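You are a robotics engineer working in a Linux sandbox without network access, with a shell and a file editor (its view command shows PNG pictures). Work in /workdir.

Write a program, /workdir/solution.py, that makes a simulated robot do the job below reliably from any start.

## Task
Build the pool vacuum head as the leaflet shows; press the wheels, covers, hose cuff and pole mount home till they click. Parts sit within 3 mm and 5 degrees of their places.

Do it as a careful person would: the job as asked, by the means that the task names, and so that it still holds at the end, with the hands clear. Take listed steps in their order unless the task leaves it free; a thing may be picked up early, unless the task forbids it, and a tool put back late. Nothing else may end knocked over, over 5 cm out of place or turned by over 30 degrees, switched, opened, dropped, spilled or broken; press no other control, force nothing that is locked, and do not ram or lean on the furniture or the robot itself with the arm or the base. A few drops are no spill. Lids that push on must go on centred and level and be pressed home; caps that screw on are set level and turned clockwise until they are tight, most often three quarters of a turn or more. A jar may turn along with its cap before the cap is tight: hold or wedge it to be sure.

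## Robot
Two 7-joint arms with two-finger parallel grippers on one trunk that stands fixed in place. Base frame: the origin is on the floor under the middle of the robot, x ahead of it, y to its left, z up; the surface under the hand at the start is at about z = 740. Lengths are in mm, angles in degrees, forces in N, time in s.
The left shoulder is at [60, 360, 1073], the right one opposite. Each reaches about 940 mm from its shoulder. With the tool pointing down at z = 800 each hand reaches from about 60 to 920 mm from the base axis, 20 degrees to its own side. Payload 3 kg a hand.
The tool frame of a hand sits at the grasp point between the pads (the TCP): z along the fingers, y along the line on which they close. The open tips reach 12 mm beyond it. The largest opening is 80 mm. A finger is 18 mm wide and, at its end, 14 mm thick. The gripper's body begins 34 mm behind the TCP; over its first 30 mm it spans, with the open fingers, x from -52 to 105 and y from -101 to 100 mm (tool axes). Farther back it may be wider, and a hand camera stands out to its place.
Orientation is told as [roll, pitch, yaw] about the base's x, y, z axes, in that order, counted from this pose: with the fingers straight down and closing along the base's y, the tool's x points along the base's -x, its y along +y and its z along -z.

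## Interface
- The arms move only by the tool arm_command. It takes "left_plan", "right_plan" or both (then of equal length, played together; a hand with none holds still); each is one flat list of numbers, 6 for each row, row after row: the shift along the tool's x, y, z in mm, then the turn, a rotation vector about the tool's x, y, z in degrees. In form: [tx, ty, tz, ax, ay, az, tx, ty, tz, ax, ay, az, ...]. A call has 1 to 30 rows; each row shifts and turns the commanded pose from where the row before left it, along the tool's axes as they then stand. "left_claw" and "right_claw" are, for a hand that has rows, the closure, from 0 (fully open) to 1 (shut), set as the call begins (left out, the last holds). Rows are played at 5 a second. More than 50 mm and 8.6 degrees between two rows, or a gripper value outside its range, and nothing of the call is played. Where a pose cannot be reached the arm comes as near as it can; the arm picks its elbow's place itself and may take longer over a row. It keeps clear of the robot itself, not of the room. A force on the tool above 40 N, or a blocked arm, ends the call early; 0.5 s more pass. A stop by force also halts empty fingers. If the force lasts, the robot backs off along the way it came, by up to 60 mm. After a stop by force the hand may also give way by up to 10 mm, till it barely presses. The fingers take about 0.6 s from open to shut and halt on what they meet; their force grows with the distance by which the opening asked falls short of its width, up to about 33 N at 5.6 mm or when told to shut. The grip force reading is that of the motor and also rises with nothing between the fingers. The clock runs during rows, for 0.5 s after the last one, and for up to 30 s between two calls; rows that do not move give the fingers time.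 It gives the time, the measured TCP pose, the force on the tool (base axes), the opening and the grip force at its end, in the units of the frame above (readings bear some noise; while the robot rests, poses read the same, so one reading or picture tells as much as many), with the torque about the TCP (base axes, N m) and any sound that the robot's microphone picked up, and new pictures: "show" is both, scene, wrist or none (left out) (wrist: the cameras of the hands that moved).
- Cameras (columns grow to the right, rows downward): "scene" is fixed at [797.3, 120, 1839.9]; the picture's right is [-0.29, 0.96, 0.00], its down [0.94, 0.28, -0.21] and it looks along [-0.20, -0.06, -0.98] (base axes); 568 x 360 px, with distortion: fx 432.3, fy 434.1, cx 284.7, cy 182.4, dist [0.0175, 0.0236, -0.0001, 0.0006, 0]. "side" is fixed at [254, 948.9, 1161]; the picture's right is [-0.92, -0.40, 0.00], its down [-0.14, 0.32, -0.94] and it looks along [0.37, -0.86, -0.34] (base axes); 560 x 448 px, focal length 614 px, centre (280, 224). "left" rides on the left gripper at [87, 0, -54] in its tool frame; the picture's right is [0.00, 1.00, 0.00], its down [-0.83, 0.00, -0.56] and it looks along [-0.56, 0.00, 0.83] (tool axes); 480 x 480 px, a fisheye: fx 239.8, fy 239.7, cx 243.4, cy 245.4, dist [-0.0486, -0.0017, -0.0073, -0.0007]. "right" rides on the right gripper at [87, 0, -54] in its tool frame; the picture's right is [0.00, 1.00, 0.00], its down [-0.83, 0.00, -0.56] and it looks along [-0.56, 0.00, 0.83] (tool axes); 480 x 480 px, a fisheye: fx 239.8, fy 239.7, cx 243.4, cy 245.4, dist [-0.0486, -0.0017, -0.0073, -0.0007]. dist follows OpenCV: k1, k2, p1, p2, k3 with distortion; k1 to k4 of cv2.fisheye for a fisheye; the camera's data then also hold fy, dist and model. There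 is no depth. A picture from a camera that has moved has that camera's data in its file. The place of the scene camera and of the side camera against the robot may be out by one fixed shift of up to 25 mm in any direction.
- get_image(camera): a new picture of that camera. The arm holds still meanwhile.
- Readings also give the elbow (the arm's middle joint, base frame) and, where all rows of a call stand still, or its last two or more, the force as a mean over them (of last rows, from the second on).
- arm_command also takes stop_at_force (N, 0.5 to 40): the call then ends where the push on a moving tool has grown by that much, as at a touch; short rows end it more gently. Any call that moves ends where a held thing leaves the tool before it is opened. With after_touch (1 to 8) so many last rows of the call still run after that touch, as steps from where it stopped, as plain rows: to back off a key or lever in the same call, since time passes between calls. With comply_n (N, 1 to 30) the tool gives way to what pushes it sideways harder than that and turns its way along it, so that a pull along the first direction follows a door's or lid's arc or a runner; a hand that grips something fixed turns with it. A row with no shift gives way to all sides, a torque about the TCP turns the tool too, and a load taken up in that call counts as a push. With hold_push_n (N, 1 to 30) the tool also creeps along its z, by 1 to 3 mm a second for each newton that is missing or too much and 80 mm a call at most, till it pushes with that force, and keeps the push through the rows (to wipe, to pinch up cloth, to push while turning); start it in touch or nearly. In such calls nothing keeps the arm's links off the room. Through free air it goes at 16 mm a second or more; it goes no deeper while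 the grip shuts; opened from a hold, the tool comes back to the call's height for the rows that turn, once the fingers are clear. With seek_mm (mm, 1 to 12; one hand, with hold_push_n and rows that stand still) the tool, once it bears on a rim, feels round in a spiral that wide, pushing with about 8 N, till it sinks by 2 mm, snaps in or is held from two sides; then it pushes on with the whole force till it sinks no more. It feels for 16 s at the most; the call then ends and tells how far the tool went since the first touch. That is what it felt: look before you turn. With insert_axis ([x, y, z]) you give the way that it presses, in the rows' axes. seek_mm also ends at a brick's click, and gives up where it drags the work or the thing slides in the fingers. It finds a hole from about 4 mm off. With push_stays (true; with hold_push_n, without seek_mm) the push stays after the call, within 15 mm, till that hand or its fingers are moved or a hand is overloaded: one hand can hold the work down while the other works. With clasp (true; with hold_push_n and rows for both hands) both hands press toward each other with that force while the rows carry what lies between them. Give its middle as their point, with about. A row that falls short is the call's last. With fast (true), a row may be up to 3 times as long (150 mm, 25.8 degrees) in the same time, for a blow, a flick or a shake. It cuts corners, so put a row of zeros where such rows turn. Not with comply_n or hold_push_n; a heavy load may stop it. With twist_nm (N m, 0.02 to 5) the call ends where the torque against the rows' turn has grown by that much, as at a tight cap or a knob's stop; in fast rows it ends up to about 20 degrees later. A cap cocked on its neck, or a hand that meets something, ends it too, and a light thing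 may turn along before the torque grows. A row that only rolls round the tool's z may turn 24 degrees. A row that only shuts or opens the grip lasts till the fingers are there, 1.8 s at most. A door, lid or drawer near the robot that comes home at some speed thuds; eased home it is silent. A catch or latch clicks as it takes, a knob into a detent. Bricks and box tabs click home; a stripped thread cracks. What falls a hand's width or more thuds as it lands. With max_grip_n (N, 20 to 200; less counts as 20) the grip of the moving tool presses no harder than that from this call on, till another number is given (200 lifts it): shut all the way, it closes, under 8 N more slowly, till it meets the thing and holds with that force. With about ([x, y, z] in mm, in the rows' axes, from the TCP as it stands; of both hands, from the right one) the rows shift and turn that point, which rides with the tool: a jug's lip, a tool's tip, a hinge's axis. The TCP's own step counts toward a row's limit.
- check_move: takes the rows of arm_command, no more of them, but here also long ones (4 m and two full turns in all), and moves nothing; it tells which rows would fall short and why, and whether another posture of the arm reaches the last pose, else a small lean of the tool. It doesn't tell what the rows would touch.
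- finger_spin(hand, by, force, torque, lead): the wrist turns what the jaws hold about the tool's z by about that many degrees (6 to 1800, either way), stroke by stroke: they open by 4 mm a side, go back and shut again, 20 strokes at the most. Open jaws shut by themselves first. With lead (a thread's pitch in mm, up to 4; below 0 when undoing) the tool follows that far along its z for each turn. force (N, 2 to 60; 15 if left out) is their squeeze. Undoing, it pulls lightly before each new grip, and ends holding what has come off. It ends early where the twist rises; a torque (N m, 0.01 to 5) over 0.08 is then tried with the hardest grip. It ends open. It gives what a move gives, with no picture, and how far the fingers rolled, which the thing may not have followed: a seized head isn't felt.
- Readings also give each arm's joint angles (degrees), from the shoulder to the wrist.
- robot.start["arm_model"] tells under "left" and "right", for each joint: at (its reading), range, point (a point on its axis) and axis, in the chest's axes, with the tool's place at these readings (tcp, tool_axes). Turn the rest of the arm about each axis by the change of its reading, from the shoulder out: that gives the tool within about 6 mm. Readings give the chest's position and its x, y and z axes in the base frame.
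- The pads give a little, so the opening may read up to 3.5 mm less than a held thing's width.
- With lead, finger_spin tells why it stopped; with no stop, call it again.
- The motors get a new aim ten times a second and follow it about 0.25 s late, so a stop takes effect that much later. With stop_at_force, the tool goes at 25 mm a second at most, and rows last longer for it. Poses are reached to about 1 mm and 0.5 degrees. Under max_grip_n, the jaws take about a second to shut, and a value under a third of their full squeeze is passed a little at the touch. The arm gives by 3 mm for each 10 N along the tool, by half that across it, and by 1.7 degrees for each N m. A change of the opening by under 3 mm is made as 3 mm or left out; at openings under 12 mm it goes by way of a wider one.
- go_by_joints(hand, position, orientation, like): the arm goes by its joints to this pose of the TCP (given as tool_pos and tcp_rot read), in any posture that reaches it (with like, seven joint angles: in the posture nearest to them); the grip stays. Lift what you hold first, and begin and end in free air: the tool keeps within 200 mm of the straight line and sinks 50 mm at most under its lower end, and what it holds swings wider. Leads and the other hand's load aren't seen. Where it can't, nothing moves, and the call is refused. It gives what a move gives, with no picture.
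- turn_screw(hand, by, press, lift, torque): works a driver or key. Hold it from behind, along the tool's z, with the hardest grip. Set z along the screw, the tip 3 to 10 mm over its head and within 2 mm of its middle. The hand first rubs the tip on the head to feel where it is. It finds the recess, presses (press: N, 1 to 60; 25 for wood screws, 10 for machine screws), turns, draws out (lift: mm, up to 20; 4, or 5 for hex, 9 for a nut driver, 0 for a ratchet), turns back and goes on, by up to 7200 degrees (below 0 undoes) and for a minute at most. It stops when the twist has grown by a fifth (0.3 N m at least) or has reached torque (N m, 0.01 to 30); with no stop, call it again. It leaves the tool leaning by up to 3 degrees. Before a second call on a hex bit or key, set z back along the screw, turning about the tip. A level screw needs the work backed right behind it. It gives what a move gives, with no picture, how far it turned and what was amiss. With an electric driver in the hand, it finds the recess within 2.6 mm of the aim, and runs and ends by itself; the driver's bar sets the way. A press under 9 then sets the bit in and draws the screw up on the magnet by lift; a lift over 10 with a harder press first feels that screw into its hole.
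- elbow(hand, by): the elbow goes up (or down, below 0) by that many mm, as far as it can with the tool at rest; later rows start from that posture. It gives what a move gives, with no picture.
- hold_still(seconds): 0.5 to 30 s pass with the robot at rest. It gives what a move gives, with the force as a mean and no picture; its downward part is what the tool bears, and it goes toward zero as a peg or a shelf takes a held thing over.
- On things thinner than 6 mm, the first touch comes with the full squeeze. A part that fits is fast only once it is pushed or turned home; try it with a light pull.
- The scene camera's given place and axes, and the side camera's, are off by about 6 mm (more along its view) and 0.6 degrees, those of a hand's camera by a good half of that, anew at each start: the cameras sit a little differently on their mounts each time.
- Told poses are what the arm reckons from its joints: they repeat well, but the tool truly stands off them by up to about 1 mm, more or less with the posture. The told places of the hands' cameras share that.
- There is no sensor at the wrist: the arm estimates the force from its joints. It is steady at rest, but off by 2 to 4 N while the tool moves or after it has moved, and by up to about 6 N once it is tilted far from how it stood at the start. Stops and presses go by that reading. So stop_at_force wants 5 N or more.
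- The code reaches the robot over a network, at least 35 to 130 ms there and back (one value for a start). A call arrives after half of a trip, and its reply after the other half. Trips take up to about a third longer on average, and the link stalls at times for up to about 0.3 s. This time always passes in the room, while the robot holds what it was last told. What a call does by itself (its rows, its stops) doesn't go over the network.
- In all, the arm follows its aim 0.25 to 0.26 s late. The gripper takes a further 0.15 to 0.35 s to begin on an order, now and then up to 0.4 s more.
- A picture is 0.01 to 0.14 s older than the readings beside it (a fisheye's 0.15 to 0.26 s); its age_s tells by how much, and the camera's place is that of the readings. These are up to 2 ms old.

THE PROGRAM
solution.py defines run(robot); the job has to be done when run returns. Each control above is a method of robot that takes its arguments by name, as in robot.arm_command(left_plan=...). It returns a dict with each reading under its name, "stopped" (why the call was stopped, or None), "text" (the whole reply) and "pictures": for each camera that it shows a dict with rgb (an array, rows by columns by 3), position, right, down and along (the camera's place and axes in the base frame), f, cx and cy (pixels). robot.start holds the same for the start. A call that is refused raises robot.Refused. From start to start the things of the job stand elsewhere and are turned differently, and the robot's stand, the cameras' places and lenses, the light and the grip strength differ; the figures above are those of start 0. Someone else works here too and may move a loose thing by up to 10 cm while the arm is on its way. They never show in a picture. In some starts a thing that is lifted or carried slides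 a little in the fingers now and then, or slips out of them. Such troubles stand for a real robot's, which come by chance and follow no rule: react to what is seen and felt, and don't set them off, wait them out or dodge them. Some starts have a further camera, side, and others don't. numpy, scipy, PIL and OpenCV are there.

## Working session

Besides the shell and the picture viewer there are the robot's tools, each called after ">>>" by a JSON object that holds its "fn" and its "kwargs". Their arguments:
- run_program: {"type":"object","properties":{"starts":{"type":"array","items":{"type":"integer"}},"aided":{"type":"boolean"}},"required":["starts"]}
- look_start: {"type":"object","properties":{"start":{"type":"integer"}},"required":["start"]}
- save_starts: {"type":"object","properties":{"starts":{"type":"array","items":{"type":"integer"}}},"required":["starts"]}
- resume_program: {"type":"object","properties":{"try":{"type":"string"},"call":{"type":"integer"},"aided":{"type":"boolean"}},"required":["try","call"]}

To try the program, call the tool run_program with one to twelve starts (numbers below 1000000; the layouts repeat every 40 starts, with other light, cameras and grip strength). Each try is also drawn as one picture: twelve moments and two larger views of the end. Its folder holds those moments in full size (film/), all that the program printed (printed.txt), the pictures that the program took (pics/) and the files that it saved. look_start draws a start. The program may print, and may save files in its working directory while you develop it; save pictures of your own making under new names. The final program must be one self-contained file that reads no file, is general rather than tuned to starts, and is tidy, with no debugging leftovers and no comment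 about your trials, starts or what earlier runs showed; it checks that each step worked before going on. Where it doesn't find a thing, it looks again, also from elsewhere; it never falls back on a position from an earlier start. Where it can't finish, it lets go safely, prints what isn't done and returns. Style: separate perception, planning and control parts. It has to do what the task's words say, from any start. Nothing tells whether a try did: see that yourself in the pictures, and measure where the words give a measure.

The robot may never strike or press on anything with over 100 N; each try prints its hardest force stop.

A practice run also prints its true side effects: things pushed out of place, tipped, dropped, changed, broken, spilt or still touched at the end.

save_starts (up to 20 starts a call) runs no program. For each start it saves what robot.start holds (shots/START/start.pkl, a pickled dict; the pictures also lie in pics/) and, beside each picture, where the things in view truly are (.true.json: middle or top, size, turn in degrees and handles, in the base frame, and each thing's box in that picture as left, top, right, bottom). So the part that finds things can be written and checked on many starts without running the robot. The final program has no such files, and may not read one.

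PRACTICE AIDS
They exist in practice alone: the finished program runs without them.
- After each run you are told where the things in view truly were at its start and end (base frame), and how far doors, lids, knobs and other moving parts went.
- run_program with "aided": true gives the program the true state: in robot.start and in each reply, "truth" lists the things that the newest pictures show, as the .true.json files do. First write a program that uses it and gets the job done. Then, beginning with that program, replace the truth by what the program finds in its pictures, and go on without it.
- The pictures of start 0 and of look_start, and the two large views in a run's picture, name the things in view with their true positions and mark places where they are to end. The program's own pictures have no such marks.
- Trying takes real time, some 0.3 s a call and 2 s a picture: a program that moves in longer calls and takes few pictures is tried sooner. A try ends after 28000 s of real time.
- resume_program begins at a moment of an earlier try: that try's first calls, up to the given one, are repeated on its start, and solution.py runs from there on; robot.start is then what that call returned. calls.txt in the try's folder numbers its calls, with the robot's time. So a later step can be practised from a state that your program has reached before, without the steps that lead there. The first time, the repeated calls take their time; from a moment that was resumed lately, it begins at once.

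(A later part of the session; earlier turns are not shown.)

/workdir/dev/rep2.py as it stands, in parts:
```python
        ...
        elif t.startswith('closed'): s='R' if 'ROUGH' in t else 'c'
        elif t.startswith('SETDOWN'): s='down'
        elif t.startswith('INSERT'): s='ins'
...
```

>>> {"fn": "run_program", "kwargs": {"starts": [159,160,161,162,163,164,165,166]}}

```text
start 159: the program ran to its end; ended at 1726 s after 769 calls; force stops 1, the hardest at 40 N; side effects: none; picture: runs/027_start159/film.png
truly, at the start (base frame, mm): vacuum head body middle [614.0, 3.0, 755.0], turned -89.0 degrees; ballast weight middle [635.0, -273.0, 748.0], turned 65.0 degrees; ballast weight middle [743.0, -150.0, 748.0], turned -163.0 degrees; ballast weight middle [694.0, -216.0, 748.0], turned 174.0 degrees; ballast weight middle [738.0, -32.0, 748.0], turned 24.0 degrees; wheel middle [487.0, 206.0, 754.0], turned 121.0 degrees; wheel middle [628.0, 254.0, 768.0], turned -59.0 degrees; wheel middle [451.0, 43.0, 754.0], turned -169.0 degrees; wheel middle [365.0, 235.0, 754.0], turned 15.0 degrees; weight cover middle [429.0, -110.0, 750.0], turned -173.0 degrees; weight cover middle [557.0, -437.0, 750.0], turned 49.0 degrees; hose cuff middle [789.0, 282.0, 761.0], turned 117.0 degrees; pole mount middle [572.0, 426.0, 754.0], turned 80.0 degrees; wheel holder middle [632.0, 239.0, 758.0], turned -85.0 degrees; leaflet middle [907.0, -150.0, 873.0], turned -87.0 degrees
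truly, at the end (base frame, mm): vacuum head body middle [616.0, 2.0, 755.0], turned -89.0 degrees; ballast weight middle [649.0, 70.0, 761.0], turned -89.0 degrees; ballast weight middle [585.0, -66.0, 761.0], turned 91.0 degrees; ballast weight middle [651.0, -65.0, 761.0], turned -89.0 degrees; ballast weight middle [581.0, 68.0, 761.0], turned -89.0 degrees; wheel middle [665.0, -119.0, 763.0], turned 91.0 degrees; wheel middle [660.0, 125.0, 763.0], turned -89.0 degrees; wheel middle [573.0, -121.0, 763.0], turned -89.0 degrees; wheel middle [568.0, 123.0, 763.0], turned -89.0 degrees; weight cover middle [618.0, -66.0, 763.0], turned -89.0 degrees; weight cover middle [615.0, 70.0, 763.0], turned 91.0 degrees; hose cuff middle [590.0, 1.0, 783.0], turned -140.0 degrees; pole mount middle [660.0, 3.0, 803.0], turned -89.0 degrees
The vacuum head is built.

start 160: the program ran to its end; ended at 2440 s after 941 calls; force stops 0; side effects: none; picture: runs/027_start160/film.png
truly, at the start (base frame, mm): vacuum head body middle [721.0, 123.0, 755.0], turned 83.0 degrees; ballast weight middle [470.0, 209.0, 748.0], turned -133.0 degrees; ballast weight middle [791.0, -93.0, 748.0], turned -148.0 degrees; ballast weight middle [540.0, 108.0, 748.0], turned -157.0 degrees; ballast weight middle [566.0, -139.0, 748.0], turned -87.0 degrees; wheel middle [527.0, 448.0, 754.0], turned -145.0 degrees; wheel middle [550.0, 308.0, 754.0], turned -8.0 degrees; wheel middle [547.0, 182.0, 754.0], turned 8.0 degrees; wheel middle [626.0, 507.0, 754.0], turned -163.0 degrees; weight cover middle [692.0, -309.0, 750.0], turned -175.0 degrees; weight cover middle [605.0, -246.0, 750.0], turned 162.0 degrees; hose cuff middle [703.0, 533.0, 761.0],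 turned 48.0 degrees; pole mount middle [778.0, 366.0, 754.0], turned -121.0 degrees; wheel holder middle [665.0, 365.0, 758.0], turned -92.0 degrees; leaflet middle [951.0, 154.0, 873.0], turned -88.0 degrees
truly, at the end (base frame, mm): vacuum head body middle [722.0, 127.0, 755.0], turned 83.0 degrees; ballast weight middle [839.0, 126.0, 749.0], turned 19.0 degrees; ballast weight middle [696.0, 198.0, 761.0], turned 83.0 degrees; ballast weight middle [764.0, 190.0, 761.0], turned 83.0 degrees; ballast weight middle [747.0, 55.0, 761.0], turned 83.0 degrees; wheel middle [754.0, 1.0, 763.0], turned 83.0 degrees; wheel middle [662.0, 12.0, 763.0], turned 83.0 degrees; wheel middle [691.0, 254.0, 763.0], turned -97.0 degrees; wheel middle [782.0, 243.0, 763.0], turned 84.0 degrees; weight cover middle [692.0, -309.0, 750.0], turned -175.0 degrees; weight cover middle [605.0, -246.0, 750.0], turned 162.0 degrees; hose cuff middle [703.0, 533.0, 761.0], turned 48.0 degrees; pole mount middle [778.0, 366.0, 754.0], turned -121.0 degrees
Not fitted: 1 x weight, 2 x cover, 1 x hose cuff, 1 x pole mount.

start 161: the program ran to its end; ended at 997 s after 471 calls; force stops 0; side effects: none; picture: runs/027_start161/film.png
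truly, at the start (base frame, mm): vacuum head body middle [611.0, 71.0, 755.0], turned -92.0 degrees; ballast weight middle [516.0, -213.0, 748.0], turned 12.0 degrees; ballast weight middle [693.0, -323.0, 748.0], turned -30.0 degrees; ballast weight middle [646.0, -229.0, 748.0], turned 24.0 degrees; ballast weight middle [755.0, 76.0, 748.0], turned 35.0 degrees; wheel middle [719.0, 312.0, 754.0], turned 175.0 degrees; wheel middle [789.0, 507.0, 754.0], turned -124.0 degrees; wheel middle [699.0, 389.0, 754.0], turned 142.0 degrees; wheel middle [475.0, 164.0, 754.0], turned 169.0 degrees; weight cover middle [442.0, 50.0, 750.0], turned -155.0 degrees; weight cover middle [474.0, -313.0, 750.0], turned -61.0 degrees; hose cuff middle [828.0, 364.0, 761.0], turned 20.0 degrees; pole mount middle [409.0, 471.0, 754.0], turned 152.0 degrees; wheel holder middle [590.0, 355.0, 758.0], turned -90.0 degrees; leaflet middle [945.0, 65.0, 873.0], turned -83.0 degrees
truly, at the end (base frame, mm): vacuum head body middle [614.0, 68.0, 755.0], turned -92.0 degrees; ballast weight middle [581.0, 138.0, 761.0], turned 88.0 degrees; ballast weight middle [644.0, 0.0, 761.0], turned -92.0 degrees; ballast weight middle [577.0, 2.0, 761.0], turned 88.0 degrees; ballast weight middle [650.0, 134.0, 761.0], turned -92.0 degrees; wheel middle [564.0, -52.0, 763.0], turned -92.0 degrees; wheel middle [572.0, 192.0, 763.0], turned -92.0 degrees; wheel middle [656.0, -55.0, 763.0], turned 88.0 degrees; wheel middle [663.0, 189.0, 763.0], turned 88.0 degrees; weight cover middle [616.0, 136.0, 763.0], turned -92.0 degrees; weight cover middle [611.0, 0.0, 763.0], turned -92.0 degrees; hose cuff middle [588.0, 69.0, 783.0], turned 73.0 degrees; pole mount middle [657.0, 67.0, 803.0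], turned 88.0 degrees; wheel holder middle [590.0, 355.0, 758.0], turned -90.0 degrees
The vacuum head is built.

start 162: the program ran to its end; ended at 2045 s after 851 calls; force stops 0; side effects: none; picture: runs/027_start162/film.png
truly, at the start (base frame, mm): vacuum head body middle [603.0, 119.0, 755.0], turned -90.0 degrees; ballast weight middle [640.0, -148.0, 748.0], turned 147.0 degrees; ballast weight middle [461.0, -204.0, 748.0], turned -123.0 degrees; ballast weight middle [729.0, 19.0, 748.0], turned 152.0 degrees; ballast weight middle [639.0, -68.0, 748.0], turned -75.0 degrees; wheel middle [762.0, 325.0, 754.0], turned -18.0 degrees; wheel middle [373.0, 398.0, 754.0], turned -107.0 degrees; wheel middle [428.0, 194.0, 754.0], turned -56.0 degrees; wheel middle [419.0, 33.0, 754.0], turned -116.0 degrees; weight cover middle [611.0, -250.0, 750.0], turned -93.0 degrees; weight cover middle [488.0, -401.0, 750.0], turned 88.0 degrees; hose cuff middle [652.0, 541.0, 761.0], turned -53.0 degrees; pole mount middle [747.0, 203.0, 754.0], turned -173.0 degrees; wheel holder middle [590.0, 355.0, 758.0], turned -90.0 degrees; leaflet middle [925.0, 17.0, 873.0], turned -86.0 degrees
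truly, at the end (base frame, mm): vacuum head body middle [606.0, 122.0, 755.0], turned -89.0 degrees; ballast weight middle [640.0, 53.0, 761.0], turned 91.0 degrees; ballast weight middle [573.0, 53.0, 761.0], turned -89.0 degrees; ballast weight middle [640.0, 189.0, 761.0], turned -89.0 degrees; ballast weight middle [573.0, 189.0, 761.0], turned -89.0 degrees; wheel middle [654.0, 0.0, 763.0], turned -89.0 degrees; wheel middle [559.0, 243.0, 763.0], turned -89.0 degrees; wheel middle [562.0, -1.0, 763.0], turned -89.0 degrees; wheel middle [651.0, 244.0, 763.0], turned -89.0 degrees; weight cover middle [606.0, 190.0, 763.0], turned -89.0 degrees; weight cover middle [607.0, 54.0, 763.0], turned -89.0 degrees; hose cuff middle [580.0, 121.0, 783.0], turned -27.0 degrees; pole mount middle [650.0, 122.0, 803.0], turned -89.0 degrees; wheel holder middle [590.0, 355.0, 758.0], turned -90.0 degrees
The vacuum head is built.

start 163: the program ran to its end; ended at 1561 s after 653 calls; force stops 0; side effects: none; picture: runs/027_start163/film.png
truly, at the start (base frame, mm): vacuum head body middle [610.0, 0.0, 755.0], turned -90.0 degrees; ballast weight middle [687.0, -363.0, 748.0], turned -59.0 degrees; ballast weight middle [674.0, -182.0, 748.0], turned -86.0 degrees; ballast weight middle [619.0, -247.0, 748.0], turned -42.0 degrees; ballast weight middle [482.0, -136.0, 748.0], turned -144.0 degrees; wheel middle [781.0, 217.0, 754.0], turned -17.0 degrees; wheel middle [771.0, 23.0, 754.0], turned -78.0 degrees; wheel middle [374.0, 237.0, 754.0], turned -26.0 degrees; wheel middle [710.0, 243.0, 754.0], turned 112.0 degrees; weight cover middle [769.0, -122.0, 750.0], turned 1.0 degrees; weight cover middle [568.0, -419.0, 750.0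], turned 12.0 degrees; hose cuff middle [663.0, 370.0, 761.0], turned 3.0 degrees; pole mount middle [426.0, 105.0, 754.0], turned -5.0 degrees; wheel holder middle [590.0, 255.0, 758.0], turned -90.0 degrees
truly, at the end (base frame, mm): vacuum head body middle [613.0, -1.0, 755.0], turned -90.0 degrees; ballast weight middle [578.0, -68.0, 761.0], turned 89.0 degrees; ballast weight middle [579.0, 67.0, 761.0], turned 90.0 degrees; ballast weight middle [646.0, -69.0, 761.0], turned 89.0 degrees; ballast weight middle [646.0, 66.0, 761.0], turned 90.0 degrees; wheel middle [566.0, -123.0, 763.0], turned -90.0 degrees; wheel middle [659.0, 121.0, 763.0], turned -90.0 degrees; wheel middle [567.0, 121.0, 763.0], turned 89.0 degrees; wheel middle [658.0, -123.0, 763.0], turned -90.0 degrees; weight cover middle [612.0, -69.0, 763.0], turned -90.0 degrees; weight cover middle [613.0, 67.0, 763.0], turned 90.0 degrees; hose cuff middle [587.0, -1.0, 783.0], turned 43.0 degrees; pole mount middle [657.0, -1.0, 803.0], turned -90.0 degrees
The vacuum head is built.

start 164: the program ran to its end; ended at 1054 s after 462 calls; force stops 1, the hardest at 40 N; side effects: none; picture: runs/027_start164/film.png
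truly, at the start (base frame, mm): vacuum head body middle [660.0, 100.0, 755.0], turned -90.0 degrees; ballast weight middle [792.0, -129.0, 748.0], turned 6.0 degrees; ballast weight middle [623.0, -141.0, 748.0], turned 60.0 degrees; ballast weight middle [746.0, -263.0, 748.0], turned 120.0 degrees; ballast weight middle [831.0, -227.0, 748.0], turned -93.0 degrees; wheel middle [530.0, 62.0, 754.0], turned 59.0 degrees; wheel middle [508.0, 348.0, 754.0], turned -124.0 degrees; wheel middle [521.0, 213.0, 754.0], turned 66.0 degrees; wheel middle [804.0, 128.0, 754.0], turned 66.0 degrees; weight cover middle [528.0, -376.0, 750.0], turned 38.0 degrees; weight cover middle [496.0, -97.0, 750.0], turned -144.0 degrees; hose cuff middle [916.0, 391.0, 761.0], turned -84.0 degrees; pole mount middle [823.0, 289.0, 754.0], turned 169.0 degrees; wheel holder middle [640.0, 355.0, 758.0], turned -90.0 degrees
truly, at the end (base frame, mm): vacuum head body middle [663.0, 96.0, 755.0], turned -89.0 degrees; ballast weight middle [628.0, 165.0, 761.0], turned -89.0 degrees; ballast weight middle [630.0, 29.0, 761.0], turned 91.0 degrees; ballast weight middle [697.0, 29.0, 761.0], turned 91.0 degrees; ballast weight middle [697.0, 165.0, 761.0], turned -89.0 degrees; wheel middle [708.0, 219.0, 763.0], turned 91.0 degrees; wheel middle [711.0, -25.0, 763.0], turned 90.0 degrees; wheel middle [619.0, -26.0, 763.0], turned 90.0 degrees; wheel middle [616.0, 218.0, 763.0], turned -89.0 degrees; weight cover middle [664.0, 28.0, 763.0], turned -89.0 degrees; weight cover middle [663.0, 164.0, 763.0], turned -89.0 degrees; hose cuff middle [637.0, 96.0, 783.0], turned 49.0 degrees; pole mount middle [707.0, 97.0, 803.0], turned -89.0 degrees
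The vacuum head is built.

start 165: the program ran to its end; ended at 1261 s after 569 calls; force stops 0; side effects: none; picture: runs/027_start165/film.png
truly, at the start (base frame, mm): vacuum head body middle [604.0, 12.0, 755.0], turned -90.0 degrees; ballast weight middle [648.0, -203.0, 748.0], turned -112.0 degrees; ballast weight middle [466.0, 50.0, 748.0], turned -149.0 degrees; ballast weight middle [770.0, -180.0, 748.0], turned -85.0 degrees; ballast weight middle [675.0, -516.0, 748.0], turned 149.0 degrees; wheel middle [411.0, 193.0, 754.0], turned 62.0 degrees; wheel middle [734.0, 245.0, 754.0], turned 171.0 degrees; wheel middle [749.0, 88.0, 754.0], turned -97.0 degrees; wheel middle [448.0, 268.0, 754.0], turned 33.0 degrees; weight cover middle [409.0, -260.0, 750.0], turned 110.0 degrees; weight cover middle [774.0, -304.0, 750.0], turned -3.0 degrees; hose cuff middle [748.0, -73.0, 761.0], turned -126.0 degrees; pole mount middle [852.0, 342.0, 754.0], turned -54.0 degrees; wheel holder middle [590.0, 255.0, 758.0], turned -90.0 degrees
truly, at the end (base frame, mm): vacuum head body middle [599.0, 11.0, 755.0], turned -92.0 degrees; ballast weight middle [563.0, -55.0, 761.0], turned -92.0 degrees; ballast weight middle [569.0, 80.0, 761.0], turned -92.0 degrees; ballast weight middle [635.0, 78.0, 761.0], turned -92.0 degrees; ballast weight middle [630.0, -57.0, 761.0], turned -92.0 degrees; wheel middle [650.0, 131.0, 763.0], turned 88.0 degrees; wheel middle [641.0, -113.0, 763.0], turned -92.0 degrees; wheel middle [549.0, -109.0, 763.0], turned -92.0 degrees; wheel middle [558.0, 135.0, 763.0], turned 88.0 degrees; weight cover middle [602.0, 79.0, 763.0], turned -92.0 degrees; weight cover middle [597.0, -57.0, 763.0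], turned 88.0 degrees; hose cuff middle [573.0, 12.0, 783.0], turned -136.0 degrees; pole mount middle [643.0, 9.0, 803.0], turned 88.0 degrees
The vacuum head is built.

start 166: the program ran to its end; ended at 1235 s after 522 calls; force stops 1, the hardest at 40 N; side effects: none; picture: runs/027_start166/film.png
truly, at the start (base frame, mm): vacuum head body middle [724.0, 101.0, 755.0], turned -99.0 degrees; ballast weight middle [564.0, -5.0, 748.0], turned -15.0 degrees; ballast weight middle [824.0, -137.0, 748.0], turned -104.0 degrees; ballast weight middle [482.0, 40.0, 748.0], turned 82.0 degrees; ballast weight middle [574.0, -83.0, 748.0], turned -102.0 degrees; wheel middle [525.0, 169.0, 754.0], turned 162.0 degrees; wheel middle [496.0, 441.0, 754.0], turned 149.0 degrees; wheel middle [440.0, 240.0, 754.0], turned 165.0 degrees; wheel middle [913.0, 339.0, 754.0], turned -128.0 degrees; weight cover middle [683.0, -223.0, 750.0], turned -66.0 degrees; weight cover middle [770.0, -393.0, 750.0], turned -143.0 degrees; hose cuff middle [922.0, 434.0, 761.0], turned -171.0 degrees; pole mount middle [739.0, 421.0, 754.0], turned -18.0 degrees; wheel holder middle [640.0, 355.0, 758.0], turned -90.0 degrees
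truly, at the end (base frame, mm): vacuum head body middle [726.0, 99.0, 755.0], turned -99.0 degrees; ballast weight middle [770.0, 159.0, 761.0], turned 80.0 degrees; ballast weight middle [747.0, 27.0, 761.0], turned -99.0 degrees; ballast weight middle [704.0, 170.0, 761.0], turned 81.0 degrees; ballast weight middle [681.0, 38.0, 761.0], turned 80.0 degrees; wheel middle [751.0, -29.0, 763.0], turned -99.0 degrees; wheel middle [660.0, -14.0, 763.0], turned -99.0 degrees; wheel middle [700.0, 227.0, 763.0], turned 81.0 degrees; wheel middle [791.0, 211.0, 763.0], turned -99.0 degrees; weight cover middle [714.0, 32.0, 763.0], turned 80.0 degrees; weight cover middle [737.0, 166.0, 763.0], turned 81.0 degrees; hose cuff middle [700.0, 103.0, 783.0], turned 112.0 degrees; pole mount middle [769.0, 91.0, 803.0], turned -100.0 degrees
The vacuum head is built.
```

```bash
cd /workdir/dev; sed -i "s/        elif t.startswith('SETDOWN'): s='down'/        elif t.startswith('SETDOWN'): s='down'\n        elif t.startswith('PRESS'): s='PRESS'/" rep2.py; python rep2.py 027; grep -h -B5 -A4 "40 N\|force" /workdir/runs/027_start{159,164,166}/trace.txt | cut -c8-230
```

```text
===== 027_start159
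c ins ! cx2 ins PRESS ! cx2 ins ! cx2 ins ! c ins 
#187 DROP weight: R down c ins 
#223 DROP weight: cx4 ins sits c ins sits c ins 
#325 DROP weight: cx4 ins sits cx2 ins 
#437 DROP weight: cx4 ins sitsx5 c ins 
#528 DROP cover: c down sitsx4 c ins 
#568 DROP cover: c down sitsx4 c ins PRESS ! sitsx2 cx2 ins PRESS ! gone cx2 ins PRESS ! cx2 ins PRESS !
===== 027_start160
cx2 ins ! cx2 ins PRESS ! cx2 ins ! cx3 ins ! c SLIP c ins 
#216 DROP weight: R down SLIP nowhere c ins 
#275 DROP weight: R down gone nowhere c ins sits nowhere c ins 
#433 DROP weight: nowhere R down nowhere cx2 SLIP GONE cx4 ins sits GONE cx2 ins 
#644 DROP weight: GONE R down missedx2 gone nowhere R down gone nowhere notake c ins sits gone nowhere notake nowhere notake nowhere notake nowhere notake GONE notake GONE notake GONE notake GONE notake GONE notake GONE notake GONE notake GONE notake GONE notake GONE notake GONE notake GONE notake GONE notake GONE notake GONE notake GONE notake GONE notake GONE notake GONE notake GONE notake GONE notake GONE notake GONE notake GONE notake GONE notake
===== 027_start161
cx2 ins PRESS ! cx2 ins PRESS ! cx2 ins ! cx2 ins ! c ins sits c ins sits c ins sits c ins sitsx5 c ins PRESS ! sitsx2 c ins PRESS ! cx2 ins PRESS ! cx2 ins nogo ins nogo ins PRESS !
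===== 027_start162
cx2 ins PRESS ! cx2 ins ! cx2 ins ! cx2 ins ! c ins 
#187 DROP weight: R down c ins 
#223 DROP weight: R down c ins 
#260 DROP weight: cx2 SLIP c SLIP c ins sits cx2 ins sits cx4 ins nogo ins sits cx4 ins 
#506 DROP weight: gonex2 c ins nobring down c ins sitsx5 c ins 
#596 DROP cover: c down sitsx4 c ins PRESS ! sitsx2 c ins 
#670 DROP cover: c down sitsx2 c ins PRESS ! cx2 ins PRESS ! c SLIP R down cx2 ins PRESS !
===== 027_start163
cx2 ins PRESS ! cx2 ins ! cx2 ins PRESS ! cx2 ins ! c ins 
#202 DROP weight: c ins 
#217 DROP weight: R down c ins 
#251 DROP weight: cx2 ins sits c ins sits cx2 ins 
#343 DROP weight: R down cx2 ins sits c down c ins sitsx5 c ins PRESS ! sitsx2 c ins PRESS ! cx2 ins 
#543 DROP hose cuff: cx2 ins PRESS ! cx2 ins 
#617 DROP pole mount: c ins PRESS !
===== 027_start164
cx2 ins ! cx2 ins ! cx2 ins PRESS ! cx2 ins ! c ins sits c SLIP c ins sits c ins sits gone c ins sitsx5 c ins PRESS ! sitsx2 c ins PRESS ! cx2 ins PRESS ! cx2 ins PRESS !
===== 027_start165
cx2 ins ! cx2 ins ! cx2 ins SLIP cx2 ins ! cx2 ins PRESS ! c ins sits c ins sits c ins sits c ins sitsx5 c ins PRESS ! sitsx2 cx3 ins heldup ins nogo ins nogo down sitsx2 c ins PRESS ! cx2 ins SLIP c ins PRESS ! cx2 ins PRESS !
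===== 027_start166
gone cx2 ins ! cx2 ins ! cx2 ins PRESS ! gone cx3 ins PRESS ! c ins sits c ins sits c ins sits c ins nogo ins sitsx5 c ins PRESS ! sitsx2 c down sitsx2 c ins PRESS ! gone cx3 ins PRESS ! cx2 ins PRESS !
#616 CHAOS unpressed cover 2.5
#619    follow body 1 True q0.84 615.2 3.5 740.3 d -0.3 0.6 -0.2 0.1deg 
#619    missing cover seated False 1.00 0.97
#619 PRESS cover
#622    follow body 1 True q0.86 615.3 3.6 740.3 d 0.0 0.1 0.1 0.1deg 
#624    text arm_command ['heard: snap', 'stops so far: 1, the hardest at 40 N', 'stopped in row 16 (right hand): the force on the tool passed its limit at 40 N (the readings are from after the stop); the commanded pose is 
#624    glide right STOP {'pace': 1.0, 'touch': 28} to goal -0.3 -0.1 -21.9 
#625    text arm_command ['stops so far: 1, the hardest at 40 N']
#626    text go_by_joints ['stops so far: 1, the hardest at 40 N']
#627    text go_by_joints ['stops so far: 1, the hardest at 40 N']
#628    text arm_command ['stops so far: 1, the hardest at 40 N']
#629    text go_by_joints ['stops so far: 1, the hardest at 40 N']
#630    text arm_command ['stops so far: 1, the hardest at 40 N']
#630    follow body 2 True q0.76 615.5 4.1 740.2 d 0.2 0.5 -0.2 0.2deg 
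#630    sits True q0.74 -0.0 0.5 -1.2 -1.5 7.8 -0.1
#630    sits True q0.66 -0.0 -0.2 -0.7 -1.1 7.0 -0.1
#630 PICK cover right cost 11.5
#631    text go_by_joints ['stops so far: 1, the hardest at 40 N']
#632    text go_by_joints ['stops so far: 1, the hardest at 40 N']
#633    text arm_command ['stops so far: 1, the hardest at 40 N']
#634    text arm_command ['stops so far: 1, the hardest at 40 N']
#634    follow cover 1 True q1.03 400.6 99.4 755.9 d -0.0 0.2 -0.4 0.1deg 
#634    follow cover 1 True q1.03 400.6 99.4 755.9 d 0.0 0.0 -0.0 0.0deg 
#635    text arm_command ['stops so far: 1, the hardest at 40 N']
#636    text arm_command ['stops so far: 1, the hardest at 40 N']
#636    follow cover 1 True q1.00 400.9 99.3 756.2 d 0.3 -0.0 0.3 0.1deg 
#636    follow cover 2 True q1.00 400.7 99.4 756.1 d -0.2 0.1 -0.0 0.2deg 
#637    text arm_command ['stops so far: 1, the hardest at 40 N']
#638    text arm_command ['stops so far: 1, the hardest at 40 N']
#639    text arm_command ['stops so far: 1, the hardest at 40 N']
#639    closed right 454.9 68.3 760.0  w 20 lean 15 gap 19.8 off -0.6 -0.0 0.2 -0.0 -0.2 0.0
#640    text arm_command ['stops so far: 1, the hardest at 40 N']
#640 HANDOVER right cost 7.8
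#641    text go_by_joints ['stops so far: 1, the hardest at 40 N']
#642    text go_by_joints ['stops so far: 1, the hardest at 40 N']
#643    text go_by_joints ['stops so far: 1, the hardest at 40 N']
#644    text go_by_joints ['stops so far: 1, the hardest at 40 N']
#645    text arm_command ['stops so far: 1, the hardest at 40 N']
#646    text arm_command ['stops so far: 1, the hardest at 40 N']
#646    hold True 0.2 0.1 0.6 -0.0 -0.5 0.2  sup 0.90 0.87
#647    text arm_command ['stops so far: 1, the hardest at 40 N']
#648    text arm_command ['stops so far: 1, the hardest at 40 N']
#649    text arm_command ['stops so far: 1, the hardest at 40 N']
#650    text arm_command ['stops so far: 1, the hardest at 40 N']
#651    text arm_command ['stops so far: 1, the hardest at 40 N']
#651    closed left 428.8 -110.7 846.2  w 33 lean 45 gap 31.9 off -0.6 -0.0 0.0 0.0 0.1 0.0
#652    text arm_command ['stops so far: 1, the hardest at 40 N']
#653    text arm_command ['stops so far: 1, the hardest at 40 N']
#653 INSERT left seat 0 cost 0.6 lean 0
#654    text go_by_joints ['stops so far: 1, the hardest at 40 N']
#655    text go_by_joints ['stops so far: 1, the hardest at 40 N']
#656    text go_by_joints ['stops so far: 1, the hardest at 40 N']
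#657    text go_by_joints ['stops so far: 1, the hardest at 40 N']
#658    text arm_command ['stops so far: 1, the hardest at 40 N']
#658    hold True -0.4 -0.1 -0.1 -0.0 -0.2 0.2  sup 0.83 0.84
#658    follow body 1 True q0.74 615.5 4.2 740.3 d 0.0 0.2 0.1 0.1deg 
#659    text arm_command ['stops so far: 1, the hardest at 40 N']
#660    text arm_command ['stops so far: 1, the hardest at 40 N']
#660    hold True -0.6 -0.4 -0.1 -0.0 -0.3 0.2  sup 0.84 0.84
#660    follow body 1 True q0.71 615.4 4.4 740.6 d -0.1 0.2 0.3 0.1deg 
#661    text arm_command ['stops so far: 1, the hardest at 40 N']
#662    text arm_command ['stops so far: 1, the hardest at 40 N']
#663    text arm_command ['stops so far: 1, the hardest at 40 N']
#663    glide left STOP {'pace': 1.0, 'touch': 6} to goal -1.0 -0.1 -4.1 part in body -71.0 3.3 29.2
#664    text arm_command ['stops so far: 1, the hardest at 40 N']
#664    glide left ran {'pace': 1.0} to goal -1.0 -0.8 0.9 part in body -67.6 -0.8 28.6
#665    text arm_command ['stops so far: 1, the hardest at 40 N']
#665    glide left ran {'pace': 1.0} to goal -0.4 -0.2 0.9 part in body -67.5 -0.9 26.2
#666    text arm_command ['stops so far: 1, the hardest at 40 N']
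#666    glide left ran {'pace': 2.0} to goal -0.3 0.4 -0.1 part in body -67.6 0.3 25.3
#666 CHAOS unpressed cover 2.1
#667    text arm_command ['stops so far: 1, the hardest at 40 N']
#668    text arm_command ['stops so far: 1, the hardest at 40 N']
#669    text arm_command ['stops so far: 1, the hardest at 40 N']
#669    follow body 1 True q0.80 615.2 3.6 740.1 d -0.2 -0.8 -0.5 0.1deg 
#669    missing cover seated False 1.00 0.97
#669 PRESS cover
#670    text go_by_joints ['stops so far: 1, the hardest at 40 N']
#671    text arm_command ['stops so far: 1, the hardest at 40 N']
#672    text arm_command ['stops so far: 1, the hardest at 40 N']
#672    follow body 1 True q0.74 615.0 3.3 740.1 d -0.2 -0.3 0.0 0.1deg 
#673    text arm_command ['stops so far: 1, the hardest at 40 N']
#674    text arm_command ['heard: snap', 'stops so far: 1, the hardest at 40 N']
#674    glide left STOP {'pace': 1.0, 'touch': 28} to goal -0.8 1.0 -22.4 
#675    text arm_command ['stops so far: 1, the hardest at 40 N']
#675 PICK hose cuff left cost 9.6
#676    text go_by_joints ['stops so far: 1, the hardest at 40 N']
#677    text arm_command ['stops so far: 1, the hardest at 40 N']
#678    text arm_command ['stops so far: 1, the hardest at 40 N']
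#678    follow hose cuff 1 False q0.00 788.5 281.6 760.7 d 0.0 0.0 0.0 0.0deg 
#678    find hose cuff 1  ['hose cuff 767 223 760 up 1.0 -0.0 -0.1 q0.71']
#678 SETBACK the hose cuff is no longer where it was
#679    text arm_command ['stops so far: 1, the hardest at 40 N']
#679 PICK hose cuff left cost 9.6
#680    text go_by_joints ['stops so far: 1, the hardest at 40 N']
#681    text arm_command ['stops so far: 1, the hardest at 40 N']
#682    text arm_command ['stops so far: 1, the hardest at 40 N']
#682    follow hose cuff 1 True q0.74 766.5 222.8 760.2 d -0.6 0.0 -0.1 0.5deg 
#682    follow hose cuff 1 True q0.74 766.5 222.8 760.2 d -0.0 0.0 0.0 0.0deg 
#683    text arm_command ['stops so far: 1, the hardest at 40 N']
#684    text arm_command ['stops so far: 1, the hardest at 40 N']
#684    follow hose cuff 1 True q0.58 766.4 222.8 760.2 d -0.1 0.1 0.0 0.3deg 
#684    follow hose cuff 2 True q0.65 766.6 222.9 760.1 d 0.2 0.1 -0.1 0.1deg 
#685    text arm_command ['stops so far: 1, the hardest at 40 N']
#686    text arm_command ['stops so far: 1, the hardest at 40 N']
#687    text arm_command ['stops so far: 1, the hardest at 40 N']
#687    closed left 765.9 222.1 760.9  w 38 lean 2 gap 35.6 off -0.4 -0.0 -0.8 0.0 0.0 -0.0
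#688    text arm_command ['stops so far: 1, the hardest at 40 N']
#688 HANDOVER left cost 9.6
#689    text go_by_joints ['stops so far: 1, the hardest at 40 N']
#690    text go_by_joints ['stops so far: 1, the hardest at 40 N']
#691    text go_by_joints ['stops so far: 1, the hardest at 40 N']
#692    text go_by_joints ['stops so far: 1, the hardest at 40 N']
#693    text arm_command ['stops so far: 1, the hardest at 40 N']
#694    text arm_command ['stops so far: 1, the hardest at 40 N']
#694    hold True 0.5 -0.3 0.1 -0.0 0.6 0.1  sup 0.46 0.46
#695    text arm_command ['stops so far: 1, the hardest at 40 N']
#696    text arm_command ['stops so far: 1, the hardest at 40 N']
#697    text arm_command ['stops so far: 1, the hardest at 40 N']
#698    text arm_command ['stops so far: 1, the hardest at 40 N']
#699    text arm_command ['stops so far: 1, the hardest at 40 N']
#699    closed right 460.3 -127.7 862.4  w 37 lean 51 gap 36.1 off -0.2 0.0 -0.2 -0.0 0.0 0.0
#700    text arm_command ['stops so far: 1, the hardest at 40 N']
#701    text arm_command ['stops so far: 1, the hardest at 40 N']
#701 INSERT right seat 0 cost 1.0 lean 15
#702    text go_by_joints ['stops so far: 1, the hardest at 40 N']
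#703    text go_by_joints ['stops so far: 1, the hardest at 40 N']
#704    text go_by_joints ['stops so far: 1, the hardest at 40 N']
#705    text go_by_joints ['stops so far: 1, the hardest at 40 N']
#706    text go_by_joints ['stops so far: 1, the hardest at 40 N']
#707    text arm_command ['stops so far: 1, the hardest at 40 N']
#707    hold True -0.6 0.2 0.7 0.2 0.3 -0.1  sup 0.54 0.54
#707    follow body 1 True q0.83 615.9 2.6 740.1 d 0.9 -0.7 -0.1 0.1deg 
#708    text arm_command ['stops so far: 1, the hardest at 40 N']
#709    text arm_command ['stops so far: 1, the hardest at 40 N']
#709    hold True -0.7 0.0 1.0 0.2 0.3 -0.1  sup 0.59 0.59
#709    follow body 1 True q0.86 615.7 2.5 740.3 d -0.3 -0.1 0.2 0.0deg 
#710    text arm_command ['stops so far: 1, the hardest at 40 N']
#711    text arm_command ['stops so far: 1, the hardest at 40 N']
#711    glide right STOP {'pace': 1.0, 'touch': 6} to goal -0.2 -0.4 -5.2 part in body -0.4 -25.8 44.0
#711 CHAOS unpressed hose cuff 2.2
#712    text arm_command ['stops so far: 1, the hardest at 40 N']
#713    text arm_command ['stops so far: 1, the hardest at 40 N']
#714    text arm_command ['stops so far: 1, the hardest at 40 N']
#714    follow body 1 True q0.79 615.7 2.3 740.3 d -0.0 -0.2 -0.0 0.1deg 
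#714    missing hose cuff seated False 1.00 0.71
#714 PRESS hose cuff
#715    text go_by_joints ['stops so far: 1, the hardest at 40 N']
#716    text go_by_joints ['stops so far: 1, the hardest at 40 N']
#717    text arm_command ['stops so far: 1, the hardest at 40 N']
#718    text arm_command ['stops so far: 1, the hardest at 40 N']
#718    follow body 1 True q0.78 615.2 3.4 740.0 d -0.4 1.1 -0.2 0.1deg 
#719    text arm_command ['stops so far: 1, the hardest at 40 N']
#720    text arm_command ['heard: snap', 'stops so far: 1, the hardest at 40 N']
#720    glide left STOP {'pace': 1.0, 'touch': 28} to goal -1.5 0.6 -23.7 
#721    text arm_command ['stops so far: 1, the hardest at 40 N']
#721 PICK pole mount left cost 8.9
#722    text go_by_joints ['stops so far: 1, the hardest at 40 N']
#723    text arm_command ['stops so far: 1, the hardest at 40 N']
#724    text arm_command ['stops so far: 1, the hardest at 40 N']
#724    follow pole mount 1 True q0.85 571.9 426.2 754.5 d 0.3 0.2 0.7 0.3deg 
#724    follow pole mount 1 True q0.85 571.9 426.2 754.5 d -0.0 -0.0 0.0 0.0deg 
#725    text arm_command ['stops so far: 1, the hardest at 40 N']
#726    text arm_command ['stops so far: 1, the hardest at 40 N']
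#726    follow pole mount 1 True q0.83 572.0 426.1 754.6 d 0.1 -0.1 0.1 0.4deg 
#726    follow pole mount 2 True q0.83 571.9 426.1 754.7 d -0.1 0.0 0.1 0.1deg 
#727    text arm_command ['stops so far: 1, the hardest at 40 N']
#728    text arm_command ['stops so far: 1, the hardest at 40 N']
#729    text arm_command ['stops so far: 1, the hardest at 40 N']
#729    closed left 574.8 425.9 754.2  w 28 lean 1 gap 26.4 off -0.8 -0.0 0.5 0.0 -0.0 -0.0
#730    text arm_command ['stops so far: 1, the hardest at 40 N']
#730 HANDOVER left cost 7.7
#731    text go_by_joints ['stops so far: 1, the hardest at 40 N']
#732    text go_by_joints ['stops so far: 1, the hardest at 40 N']
#733    text go_by_joints ['stops so far: 1, the hardest at 40 N']
#734    text go_by_joints ['stops so far: 1, the hardest at 40 N']
#735    text go_by_joints ['stops so far: 1, the hardest at 40 N']
#736    text arm_command ['stops so far: 1, the hardest at 40 N']
#737    text arm_command ['stops so far: 1, the hardest at 40 N']
#737    hold True 0.8 -0.1 0.1 -0.2 0.3 -0.1 SLID sup 0.60 0.60
#738    text arm_command ['stops so far: 1, the hardest at 40 N']
#739    text arm_command ['stops so far: 1, the hardest at 40 N']
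#740    text arm_command ['stops so far: 1, the hardest at 40 N']
#741    text arm_command ['stops so far: 1, the hardest at 40 N']
< truncated lines 224-413 >
...26    text go_by_joints ['stops so far: 1, the hardest at 40 N']
#427    text go_by_joints ['stops so far: 1, the hardest at 40 N']
#428    text go_by_joints ['stops so far: 1, the hardest at 40 N']
#429    text go_by_joints ['stops so far: 1, the hardest at 40 N']
#430    text arm_command ['stops so far: 1, the hardest at 40 N']
#431    text arm_command ['stops so far: 1, the hardest at 40 N']
#431    hold True -0.3 0.2 0.1 -0.2 0.0 -0.2 SLID sup 0.51 0.51
#432    text arm_command ['stops so far: 1, the hardest at 40 N']
#433    text arm_command ['stops so far: 1, the hardest at 40 N']
#434    text arm_command ['stops so far: 1, the hardest at 40 N']
#435    text arm_command ['stops so far: 1, the hardest at 40 N']
#436    text arm_command ['stops so far: 1, the hardest at 40 N']
#436    closed right 540.2 -131.2 869.3  w 28 lean 44 gap 26.8 off -0.1 -0.0 0.1 0.0 0.1 0.0
#437    text arm_command ['stops so far: 1, the hardest at 40 N']
#438    text arm_command ['stops so far: 1, the hardest at 40 N']
#438 INSERT right seat 0 cost 1.2 lean 15
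#439    text go_by_joints ['stops so far: 1, the hardest at 40 N']
#440    text go_by_joints ['stops so far: 1, the hardest at 40 N']
#441    text go_by_joints ['stops so far: 1, the hardest at 40 N']
#442    text go_by_joints ['stops so far: 1, the hardest at 40 N']
#443    text arm_command ['stops so far: 1, the hardest at 40 N']
#443    hold True -1.1 0.1 1.0 -0.1 -0.2 0.3 SLID sup 0.64 0.65
#443    follow body 1 True q0.75 663.4 95.5 740.3 d 1.1 -1.0 0.2 0.1deg 
#444    text arm_command ['stops so far: 1, the hardest at 40 N']
#445    text arm_command ['stops so far: 1, the hardest at 40 N']
#445    hold True -0.6 0.4 0.4 -0.2 0.3 -0.1 SLID sup 0.64 0.64
#445    follow body 1 True q0.73 663.4 95.3 740.4 d -0.1 -0.2 0.1 0.0deg 
#446    text arm_command ['stops so far: 1, the hardest at 40 N']
#447    text arm_command ['stops so far: 1, the hardest at 40 N']
#448    text arm_command ['stops so far: 1, the hardest at 40 N']
#448    glide right STOP {'pace': 1.0, 'touch': 6} to goal -0.6 -0.3 -7.2 part in body 1.0 48.0 72.7
#449    text arm_command ['stops so far: 1, the hardest at 40 N']
#449    glide right ran {'pace': 1.0} to goal 0.0 -0.6 0.1 part in body 4.9 51.7 72.9
#450    text arm_command ['stops so far: 1, the hardest at 40 N']
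#450    glide right ran {'pace': 1.0} to goal -0.7 -0.6 -0.6 part in body 4.6 52.1 69.1
#451    text arm_command ['stops so far: 1, the hardest at 40 N']
#451    glide right ran {'pace': 2.0} to goal -1.2 -0.1 0.6 part in body 0.1 45.3 65.3
#451 CHAOS unpressed pole mount 2.3
#452    text arm_command ['stops so far: 1, the hardest at 40 N']
#453    text arm_command ['stops so far: 1, the hardest at 40 N']
#454    text arm_command ['stops so far: 1, the hardest at 40 N']
#454    follow body 1 True q0.72 663.2 95.1 740.1 d -0.2 -0.2 -0.3 0.1deg 
#454    missing pole mount seated False 0.98 0.86
#454 PRESS pole mount
#455    text go_by_joints ['stops so far: 1, the hardest at 40 N']
#456    text go_by_joints ['stops so far: 1, the hardest at 40 N']
#457    text arm_command ['stops so far: 1, the hardest at 40 N']
#458    text arm_command ['stops so far: 1, the hardest at 40 N']
#458    follow body 1 True q0.64 662.6 96.1 740.1 d -0.5 1.0 -0.0 0.1deg 
#459    text arm_command ['stops so far: 1, the hardest at 40 N']
#460    text arm_command ['heard: snap', 'stops so far: 1, the hardest at 40 N']
#460    glide left STOP {'pace': 1.0, 'touch': 28} to goal -0.9 0.6 -23.3 
#461    text arm_command ['stops so far: 1, the hardest at 40 N']
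#462    text go_by_joints ['stops so far: 1, the hardest at 40 N']
#462 END cpu 122

#406 CHAOS unpressed cover 2.2
#409    follow body 1 True q0.80 725.1 99.5 740.2 d 0.3 -0.5 -0.0 0.1deg 
#409    missing cover seated False 1.00 0.97
#409 PRESS cover
#412    follow body 1 True q0.73 724.9 99.6 740.0 d -0.2 0.0 -0.2 0.1deg 
#414    text arm_command ['heard: snap', 'stops so far: 1, the hardest at 40 N', 'stopped in row 19 (left hand): the force on the tool passed its limit at 40 N (the readings are from after the stop); the commanded pose is n
#414    glide left STOP {'pace': 1.0, 'touch': 28} to goal -1.1 0.2 -22.4 
#415    text arm_command ['stops so far: 1, the hardest at 40 N']
#415 PICK hose cuff left cost 22.3
#416    text go_by_joints ['stops so far: 1, the hardest at 40 N']
#417    text arm_command ['stops so far: 1, the hardest at 40 N']
#418    text arm_command ['stops so far: 1, the hardest at 40 N']
#418    follow hose cuff 1 True q0.40 922.9 434.1 760.0 d 1.9 -0.6 -0.4 1.1deg 
#418    follow hose cuff 1 True q0.40 922.9 434.1 760.0 d -0.0 0.0 -0.0 0.0deg 
#419    text arm_command ['stops so far: 1, the hardest at 40 N']
#420    text arm_command ['stops so far: 1, the hardest at 40 N']
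#420    follow hose cuff 1 False q0.04 922.9 434.1 760.0 d 0.0 0.0 0.0 0.0deg 
#420    find hose cuff 1  []
#420 SETBACK the hose cuff is no longer where it was
#421    text arm_command ['stops so far: 1, the hardest at 40 N']
#421 LOOKFOR hose cuff
#422    text go_by_joints ['stops so far: 1, the hardest at 40 N']
#423    text arm_command ['stops so far: 1, the hardest at 40 N']
#424    text go_by_joints ['stops so far: 1, the hardest at 40 N']
#425    text arm_command ['stops so far: 1, the hardest at 40 N']
#425    find hose cuff 1 thorough ['hose cuff 922 434 760 up 1.0 0.0 -0.1 q0.64']
#425 PICK hose cuff left cost 22.4
#426    text go_by_joints ['stops so far: 1, the hardest at 40 N']
#427    text arm_command ['stops so far: 1, the hardest at 40 N']
#428    text arm_command ['stops so far: 1, the hardest at 40 N']
#428    follow hose cuff 1 True q0.96 921.8 433.9 760.4 d 0.2 -0.4 -0.1 0.6deg 
#428    follow hose cuff 1 True q0.96 921.8 433.9 760.4 d 0.0 0.0 0.0 0.0deg 
#429    text arm_command ['stops so far: 1, the hardest at 40 N']
#430    text arm_command ['stops so far: 1, the hardest at 40 N']
#430    follow hose cuff 1 True q0.81 921.7 433.6 760.5 d -0.1 -0.2 0.0 0.3deg 
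#430    follow hose cuff 2 True q0.84 921.8 433.7 760.5 d 0.1 0.1 0.0 0.1deg 
#431    text arm_command ['stops so far: 1, the hardest at 40 N']
#432    text arm_command ['stops so far: 1, the hardest at 40 N']
#433    text arm_command ['stops so far: 1, the hardest at 40 N']
#433    closed left 899.1 430.3 761.0  w 36 lean 19 gap 36.2 off 0.2 -0.0 -0.2 -0.0 -0.1 0.0
#434    text arm_command ['stops so far: 1, the hardest at 40 N']
#434 HANDOVER left cost 18.7
#435    text go_by_joints ['stops so far: 1, the hardest at 40 N']
#436    text go_by_joints ['stops so far: 1, the hardest at 40 N']
#437    text go_by_joints ['stops so far: 1, the hardest at 40 N']
#438    text go_by_joints ['stops so far: 1, the hardest at 40 N']
#439    text arm_command ['stops so far: 1, the hardest at 40 N']
#440    text arm_command ['stops so far: 1, the hardest at 40 N']
#440    hold True 0.3 -0.1 0.6 0.0 -0.1 -0.0  sup 0.58 0.58
#441    text arm_command ['stops so far: 1, the hardest at 40 N']
#442    text arm_command ['stops so far: 1, the hardest at 40 N']
#443    text arm_command ['stops so far: 1, the hardest at 40 N']
#444    text arm_command ['stops so far: 1, the hardest at 40 N']
#445    text arm_command ['stops so far: 1, the hardest at 40 N']
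#445    closed right 539.9 -4.6 861.2  w 38 lean 90 gap 36.2 off 0.3 0.0 -0.4 -0.0 -0.1 -0.0
#446    text arm_command ['stops so far: 1, the hardest at 40 N']
#447    text arm_command ['stops so far: 1, the hardest at 40 N']
#447 HANDOVER right cost 8.1
#448    text go_by_joints ['stops so far: 1, the hardest at 40 N']
#449    text go_by_joints ['stops so far: 1, the hardest at 40 N']
#450    text go_by_joints ['stops so far: 1, the hardest at 40 N']
#451    text go_by_joints ['stops so far: 1, the hardest at 40 N']
#452    text go_by_joints ['stops so far: 1, the hardest at 40 N']
#453    text arm_command ['stops so far: 1, the hardest at 40 N']
#454    text arm_command ['stops so far: 1, the hardest at 40 N']
#454    hold True -0.3 0.1 0.4 0.0 0.7 0.0  sup 0.48 0.48
#455    text arm_command ['stops so far: 1, the hardest at 40 N']
#456    text arm_command ['stops so far: 1, the hardest at 40 N']
#457    text arm_command ['stops so far: 1, the hardest at 40 N']
#458    text arm_command ['stops so far: 1, the hardest at 40 N']
#459    text arm_command ['stops so far: 1, the hardest at 40 N']
#459    closed left 619.3 -110.2 857.2  w 37 lean 52 gap 35.5 off -0.1 -0.0 -0.1 0.0 -0.1 -0.0
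#460    text arm_command ['stops so far: 1, the hardest at 40 N']
#461    text arm_command ['stops so far: 1, the hardest at 40 N']
#461 INSERT left seat 0 cost 0.4 lean 0
#462    text go_by_joints ['stops so far: 1, the hardest at 40 N']
#463    text go_by_joints ['stops so far: 1, the hardest at 40 N']
#464    text arm_command ['stops so far: 1, the hardest at 40 N']
#464    hold True 0.4 -0.4 -0.2 -0.1 -0.3 0.0  sup 0.52 0.52
#464    follow body 1 True q0.77 725.3 99.5 740.0 d 0.4 -0.1 0.0 0.1deg 
#465    text arm_command ['stops so far: 1, the hardest at 40 N']
#466    text arm_command ['stops so far: 1, the hardest at 40 N']
#466    hold True 0.2 -0.3 0.1 -0.0 -0.2 0.0  sup 0.62 0.62
#466    follow body 1 True q0.82 725.7 99.8 740.4 d 0.4 0.3 0.4 0.0deg 
#467    text arm_command ['stops so far: 1, the hardest at 40 N']
#468    text arm_command ['stops so far: 1, the hardest at 40 N']
#468    glide left STOP {'pace': 1.0, 'touch': 6} to goal 0.2 0.3 -5.1 part in body 0.3 -26.1 43.9
#468 CHAOS unpressed hose cuff 2.1
#469    text arm_command ['stops so far: 1, the hardest at 40 N']
#470    text arm_command ['stops so far: 1, the hardest at 40 N']
#471    text arm_command ['stops so far: 1, the hardest at 40 N']
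#471    follow body 1 True q0.75 725.6 99.6 740.1 d -0.1 -0.2 -0.3 0.0deg 
#471    missing hose cuff seated False 1.00 0.66
#471 PRESS hose cuff
#472    text go_by_joints ['stops so far: 1, the hardest at 40 N']
#473    text arm_command ['stops so far: 1, the hardest at 40 N']
#474    text arm_command ['stops so far: 1, the hardest at 40 N']
#474    follow body 1 True q0.79 725.4 99.8 740.0 d -0.1 0.2 -0.1 0.1deg 
#475    text arm_command ['stops so far: 1, the hardest at 40 N']
#476    text arm_command ['heard: snap', 'stops so far: 1, the hardest at 40 N']
#476    glide left STOP {'pace': 1.0, 'touch': 28} to goal -0.5 -0.4 -23.2 
#477    text arm_command ['stops so far: 1, the hardest at 40 N']
#477 PICK pole mount left cost 13.4
#478    text go_by_joints ['stops so far: 1, the hardest at 40 N']
#479    text arm_command ['stops so far: 1, the hardest at 40 N']
#480    text arm_command ['stops so far: 1, the hardest at 40 N']
#480    follow pole mount 1 True q0.79 739.3 421.0 754.5 d 0.5 -0.5 0.4 0.5deg 
#480    follow pole mount 1 True q0.79 739.3 421.0 754.5 d -0.0 -0.0 -0.0 0.0deg 
#481    text arm_command ['stops so far: 1, the hardest at 40 N']
#482    text arm_command ['stops so far: 1, the hardest at 40 N']
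#482    follow pole mount 1 True q0.90 739.5 420.8 754.4 d 0.1 -0.2 -0.1 0.4deg 
#482    follow pole mount 2 True q0.84 739.4 420.9 754.4 d -0.0 0.1 0.0 0.1deg 
#483    text arm_command ['stops so far: 1, the hardest at 40 N']
#484    text arm_command ['stops so far: 1, the hardest at 40 N']
#485    text arm_command ['stops so far: 1, the hardest at 40 N']
#485    closed left 738.7 419.1 754.5  w 28 lean 1 gap 26.2 off 0.1 0.0 -0.0 0.1 -0.2 -0.0
#486    text arm_command ['stops so far: 1, the hardest at 40 N']
#486 HANDOVER left cost 12.3
#487    text go_by_joints ['stops so far: 1, the hardest at 40 N']
#488    text go_by_joints ['stops so far: 1, the hardest at 40 N']
#489    text go_by_joints ['stops so far: 1, the hardest at 40 N']
#490    text arm_command ['stops so far: 1, the hardest at 40 N']
#491    text arm_command ['stops so far: 1, the hardest at 40 N']
#491    hold True -0.1 -0.6 0.6 -0.2 0.4 0.1 SLID sup 0.68 0.69
#492    text arm_command ['stops so far: 1, the hardest at 40 N']
#493    text arm_command ['stops so far: 1, the hardest at 40 N']
#494    text arm_command ['stops so far: 1, the hardest at 40 N']
#495    text arm_command ['stops so far: 1, the hardest at 40 N']
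#496    text arm_command ['stops so far: 1, the hardest at 40 N']
#496    closed right 540.3 107.2 868.0  w 28 lean 52 gap 26.9 off 0.2 0.0 0.1 0.1 -0.1 0.2
#497    text arm_command ['stops so far: 1, the hardest at 40 N']
#498    text arm_command ['stops so far: 1, the hardest at 40 N']
#498 INSERT right seat 0 cost 4.5 lean 15
#499    text go_by_joints ['stops so far: 1, the hardest at 40 N']
#500    text go_by_joints ['stops so far: 1, the hardest at 40 N']
#501    text go_by_joints ['stops so far: 1, the hardest at 40 N']
#502    text arm_command ['stops so far: 1, the hardest at 40 N']
#502    hold True -0.6 -0.0 0.6 0.5 -0.1 0.6 SLID sup 0.65 0.66
#502    follow body 1 True q0.78 725.3 99.6 739.6 d -0.1 -0.2 -0.4 0.1deg 
#503    text arm_command ['stops so far: 1, the hardest at 40 N']
#504    text arm_command ['stops so far: 1, the hardest at 40 N']
#504    hold True -0.2 -0.1 0.4 0.4 0.2 -0.0 SLID sup 0.66 0.66
#504    follow body 1 True q0.69 725.3 99.9 740.1 d 0.0 0.3 0.5 0.0deg 
#505    text arm_command ['stops so far: 1, the hardest at 40 N']
#506    text arm_command ['stops so far: 1, the hardest at 40 N']
#507    text arm_command ['stops so far: 1, the hardest at 40 N']
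#507    glide right STOP {'pace': 1.0, 'touch': 6} to goal -0.4 0.5 -6.7 part in body 1.9 41.0 72.1
#508    text arm_command ['stops so far: 1, the hardest at 40 N']
#508    glide right ran {'pace': 1.0} to goal -0.3 -1.0 -0.5 part in body 4.6 36.3 73.0
#509    text arm_command ['stops so far: 1, the hardest at 40 N']
#509    glide right ran {'pace': 1.0} to goal 0.2 -0.4 0.8 part in body 4.9 36.3 67.7
#510    text arm_command ['stops so far: 1, the hardest at 40 N']
#510    glide right ran {'pace': 2.0} to goal 1.1 0.5 0.5 part in body 0.7 43.1 65.5
#510 CHAOS unpressed pole mount 2.5
#511    text arm_command ['stops so far: 1, the hardest at 40 N']
#512    text arm_command ['stops so far: 1, the hardest at 40 N']
#513    text arm_command ['stops so far: 1, the hardest at 40 N']
#513    follow body 1 True q0.74 725.2 98.8 739.9 d -0.1 -1.0 -0.2 0.1deg 
#513    missing pole mount seated False 0.98 0.88
#513 PRESS pole mount
#514    text go_by_joints ['stops so far: 1, the hardest at 40 N']
#515    text go_by_joints ['stops so far: 1, the hardest at 40 N']
#516    text arm_command ['stops so far: 1, the hardest at 40 N']
#517    text arm_command ['stops so far: 1, the hardest at 40 N']
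#517    follow body 1 True q0.72 725.0 98.7 740.0 d -0.2 -0.1 0.1 0.1deg 
#518    text arm_command ['stops so far: 1, the hardest at 40 N']
#519    text arm_command ['heard: snap', 'stops so far: 1, the hardest at 40 N']
#519    glide left STOP {'pace': 1.0, 'touch': 28} to goal -0.9 0.1 -22.6 
#520    text arm_command ['stops so far: 1, the hardest at 40 N']
#521    text go_by_joints ['stops so far: 1, the hardest at 40 N']
#521 END cpu 158
```

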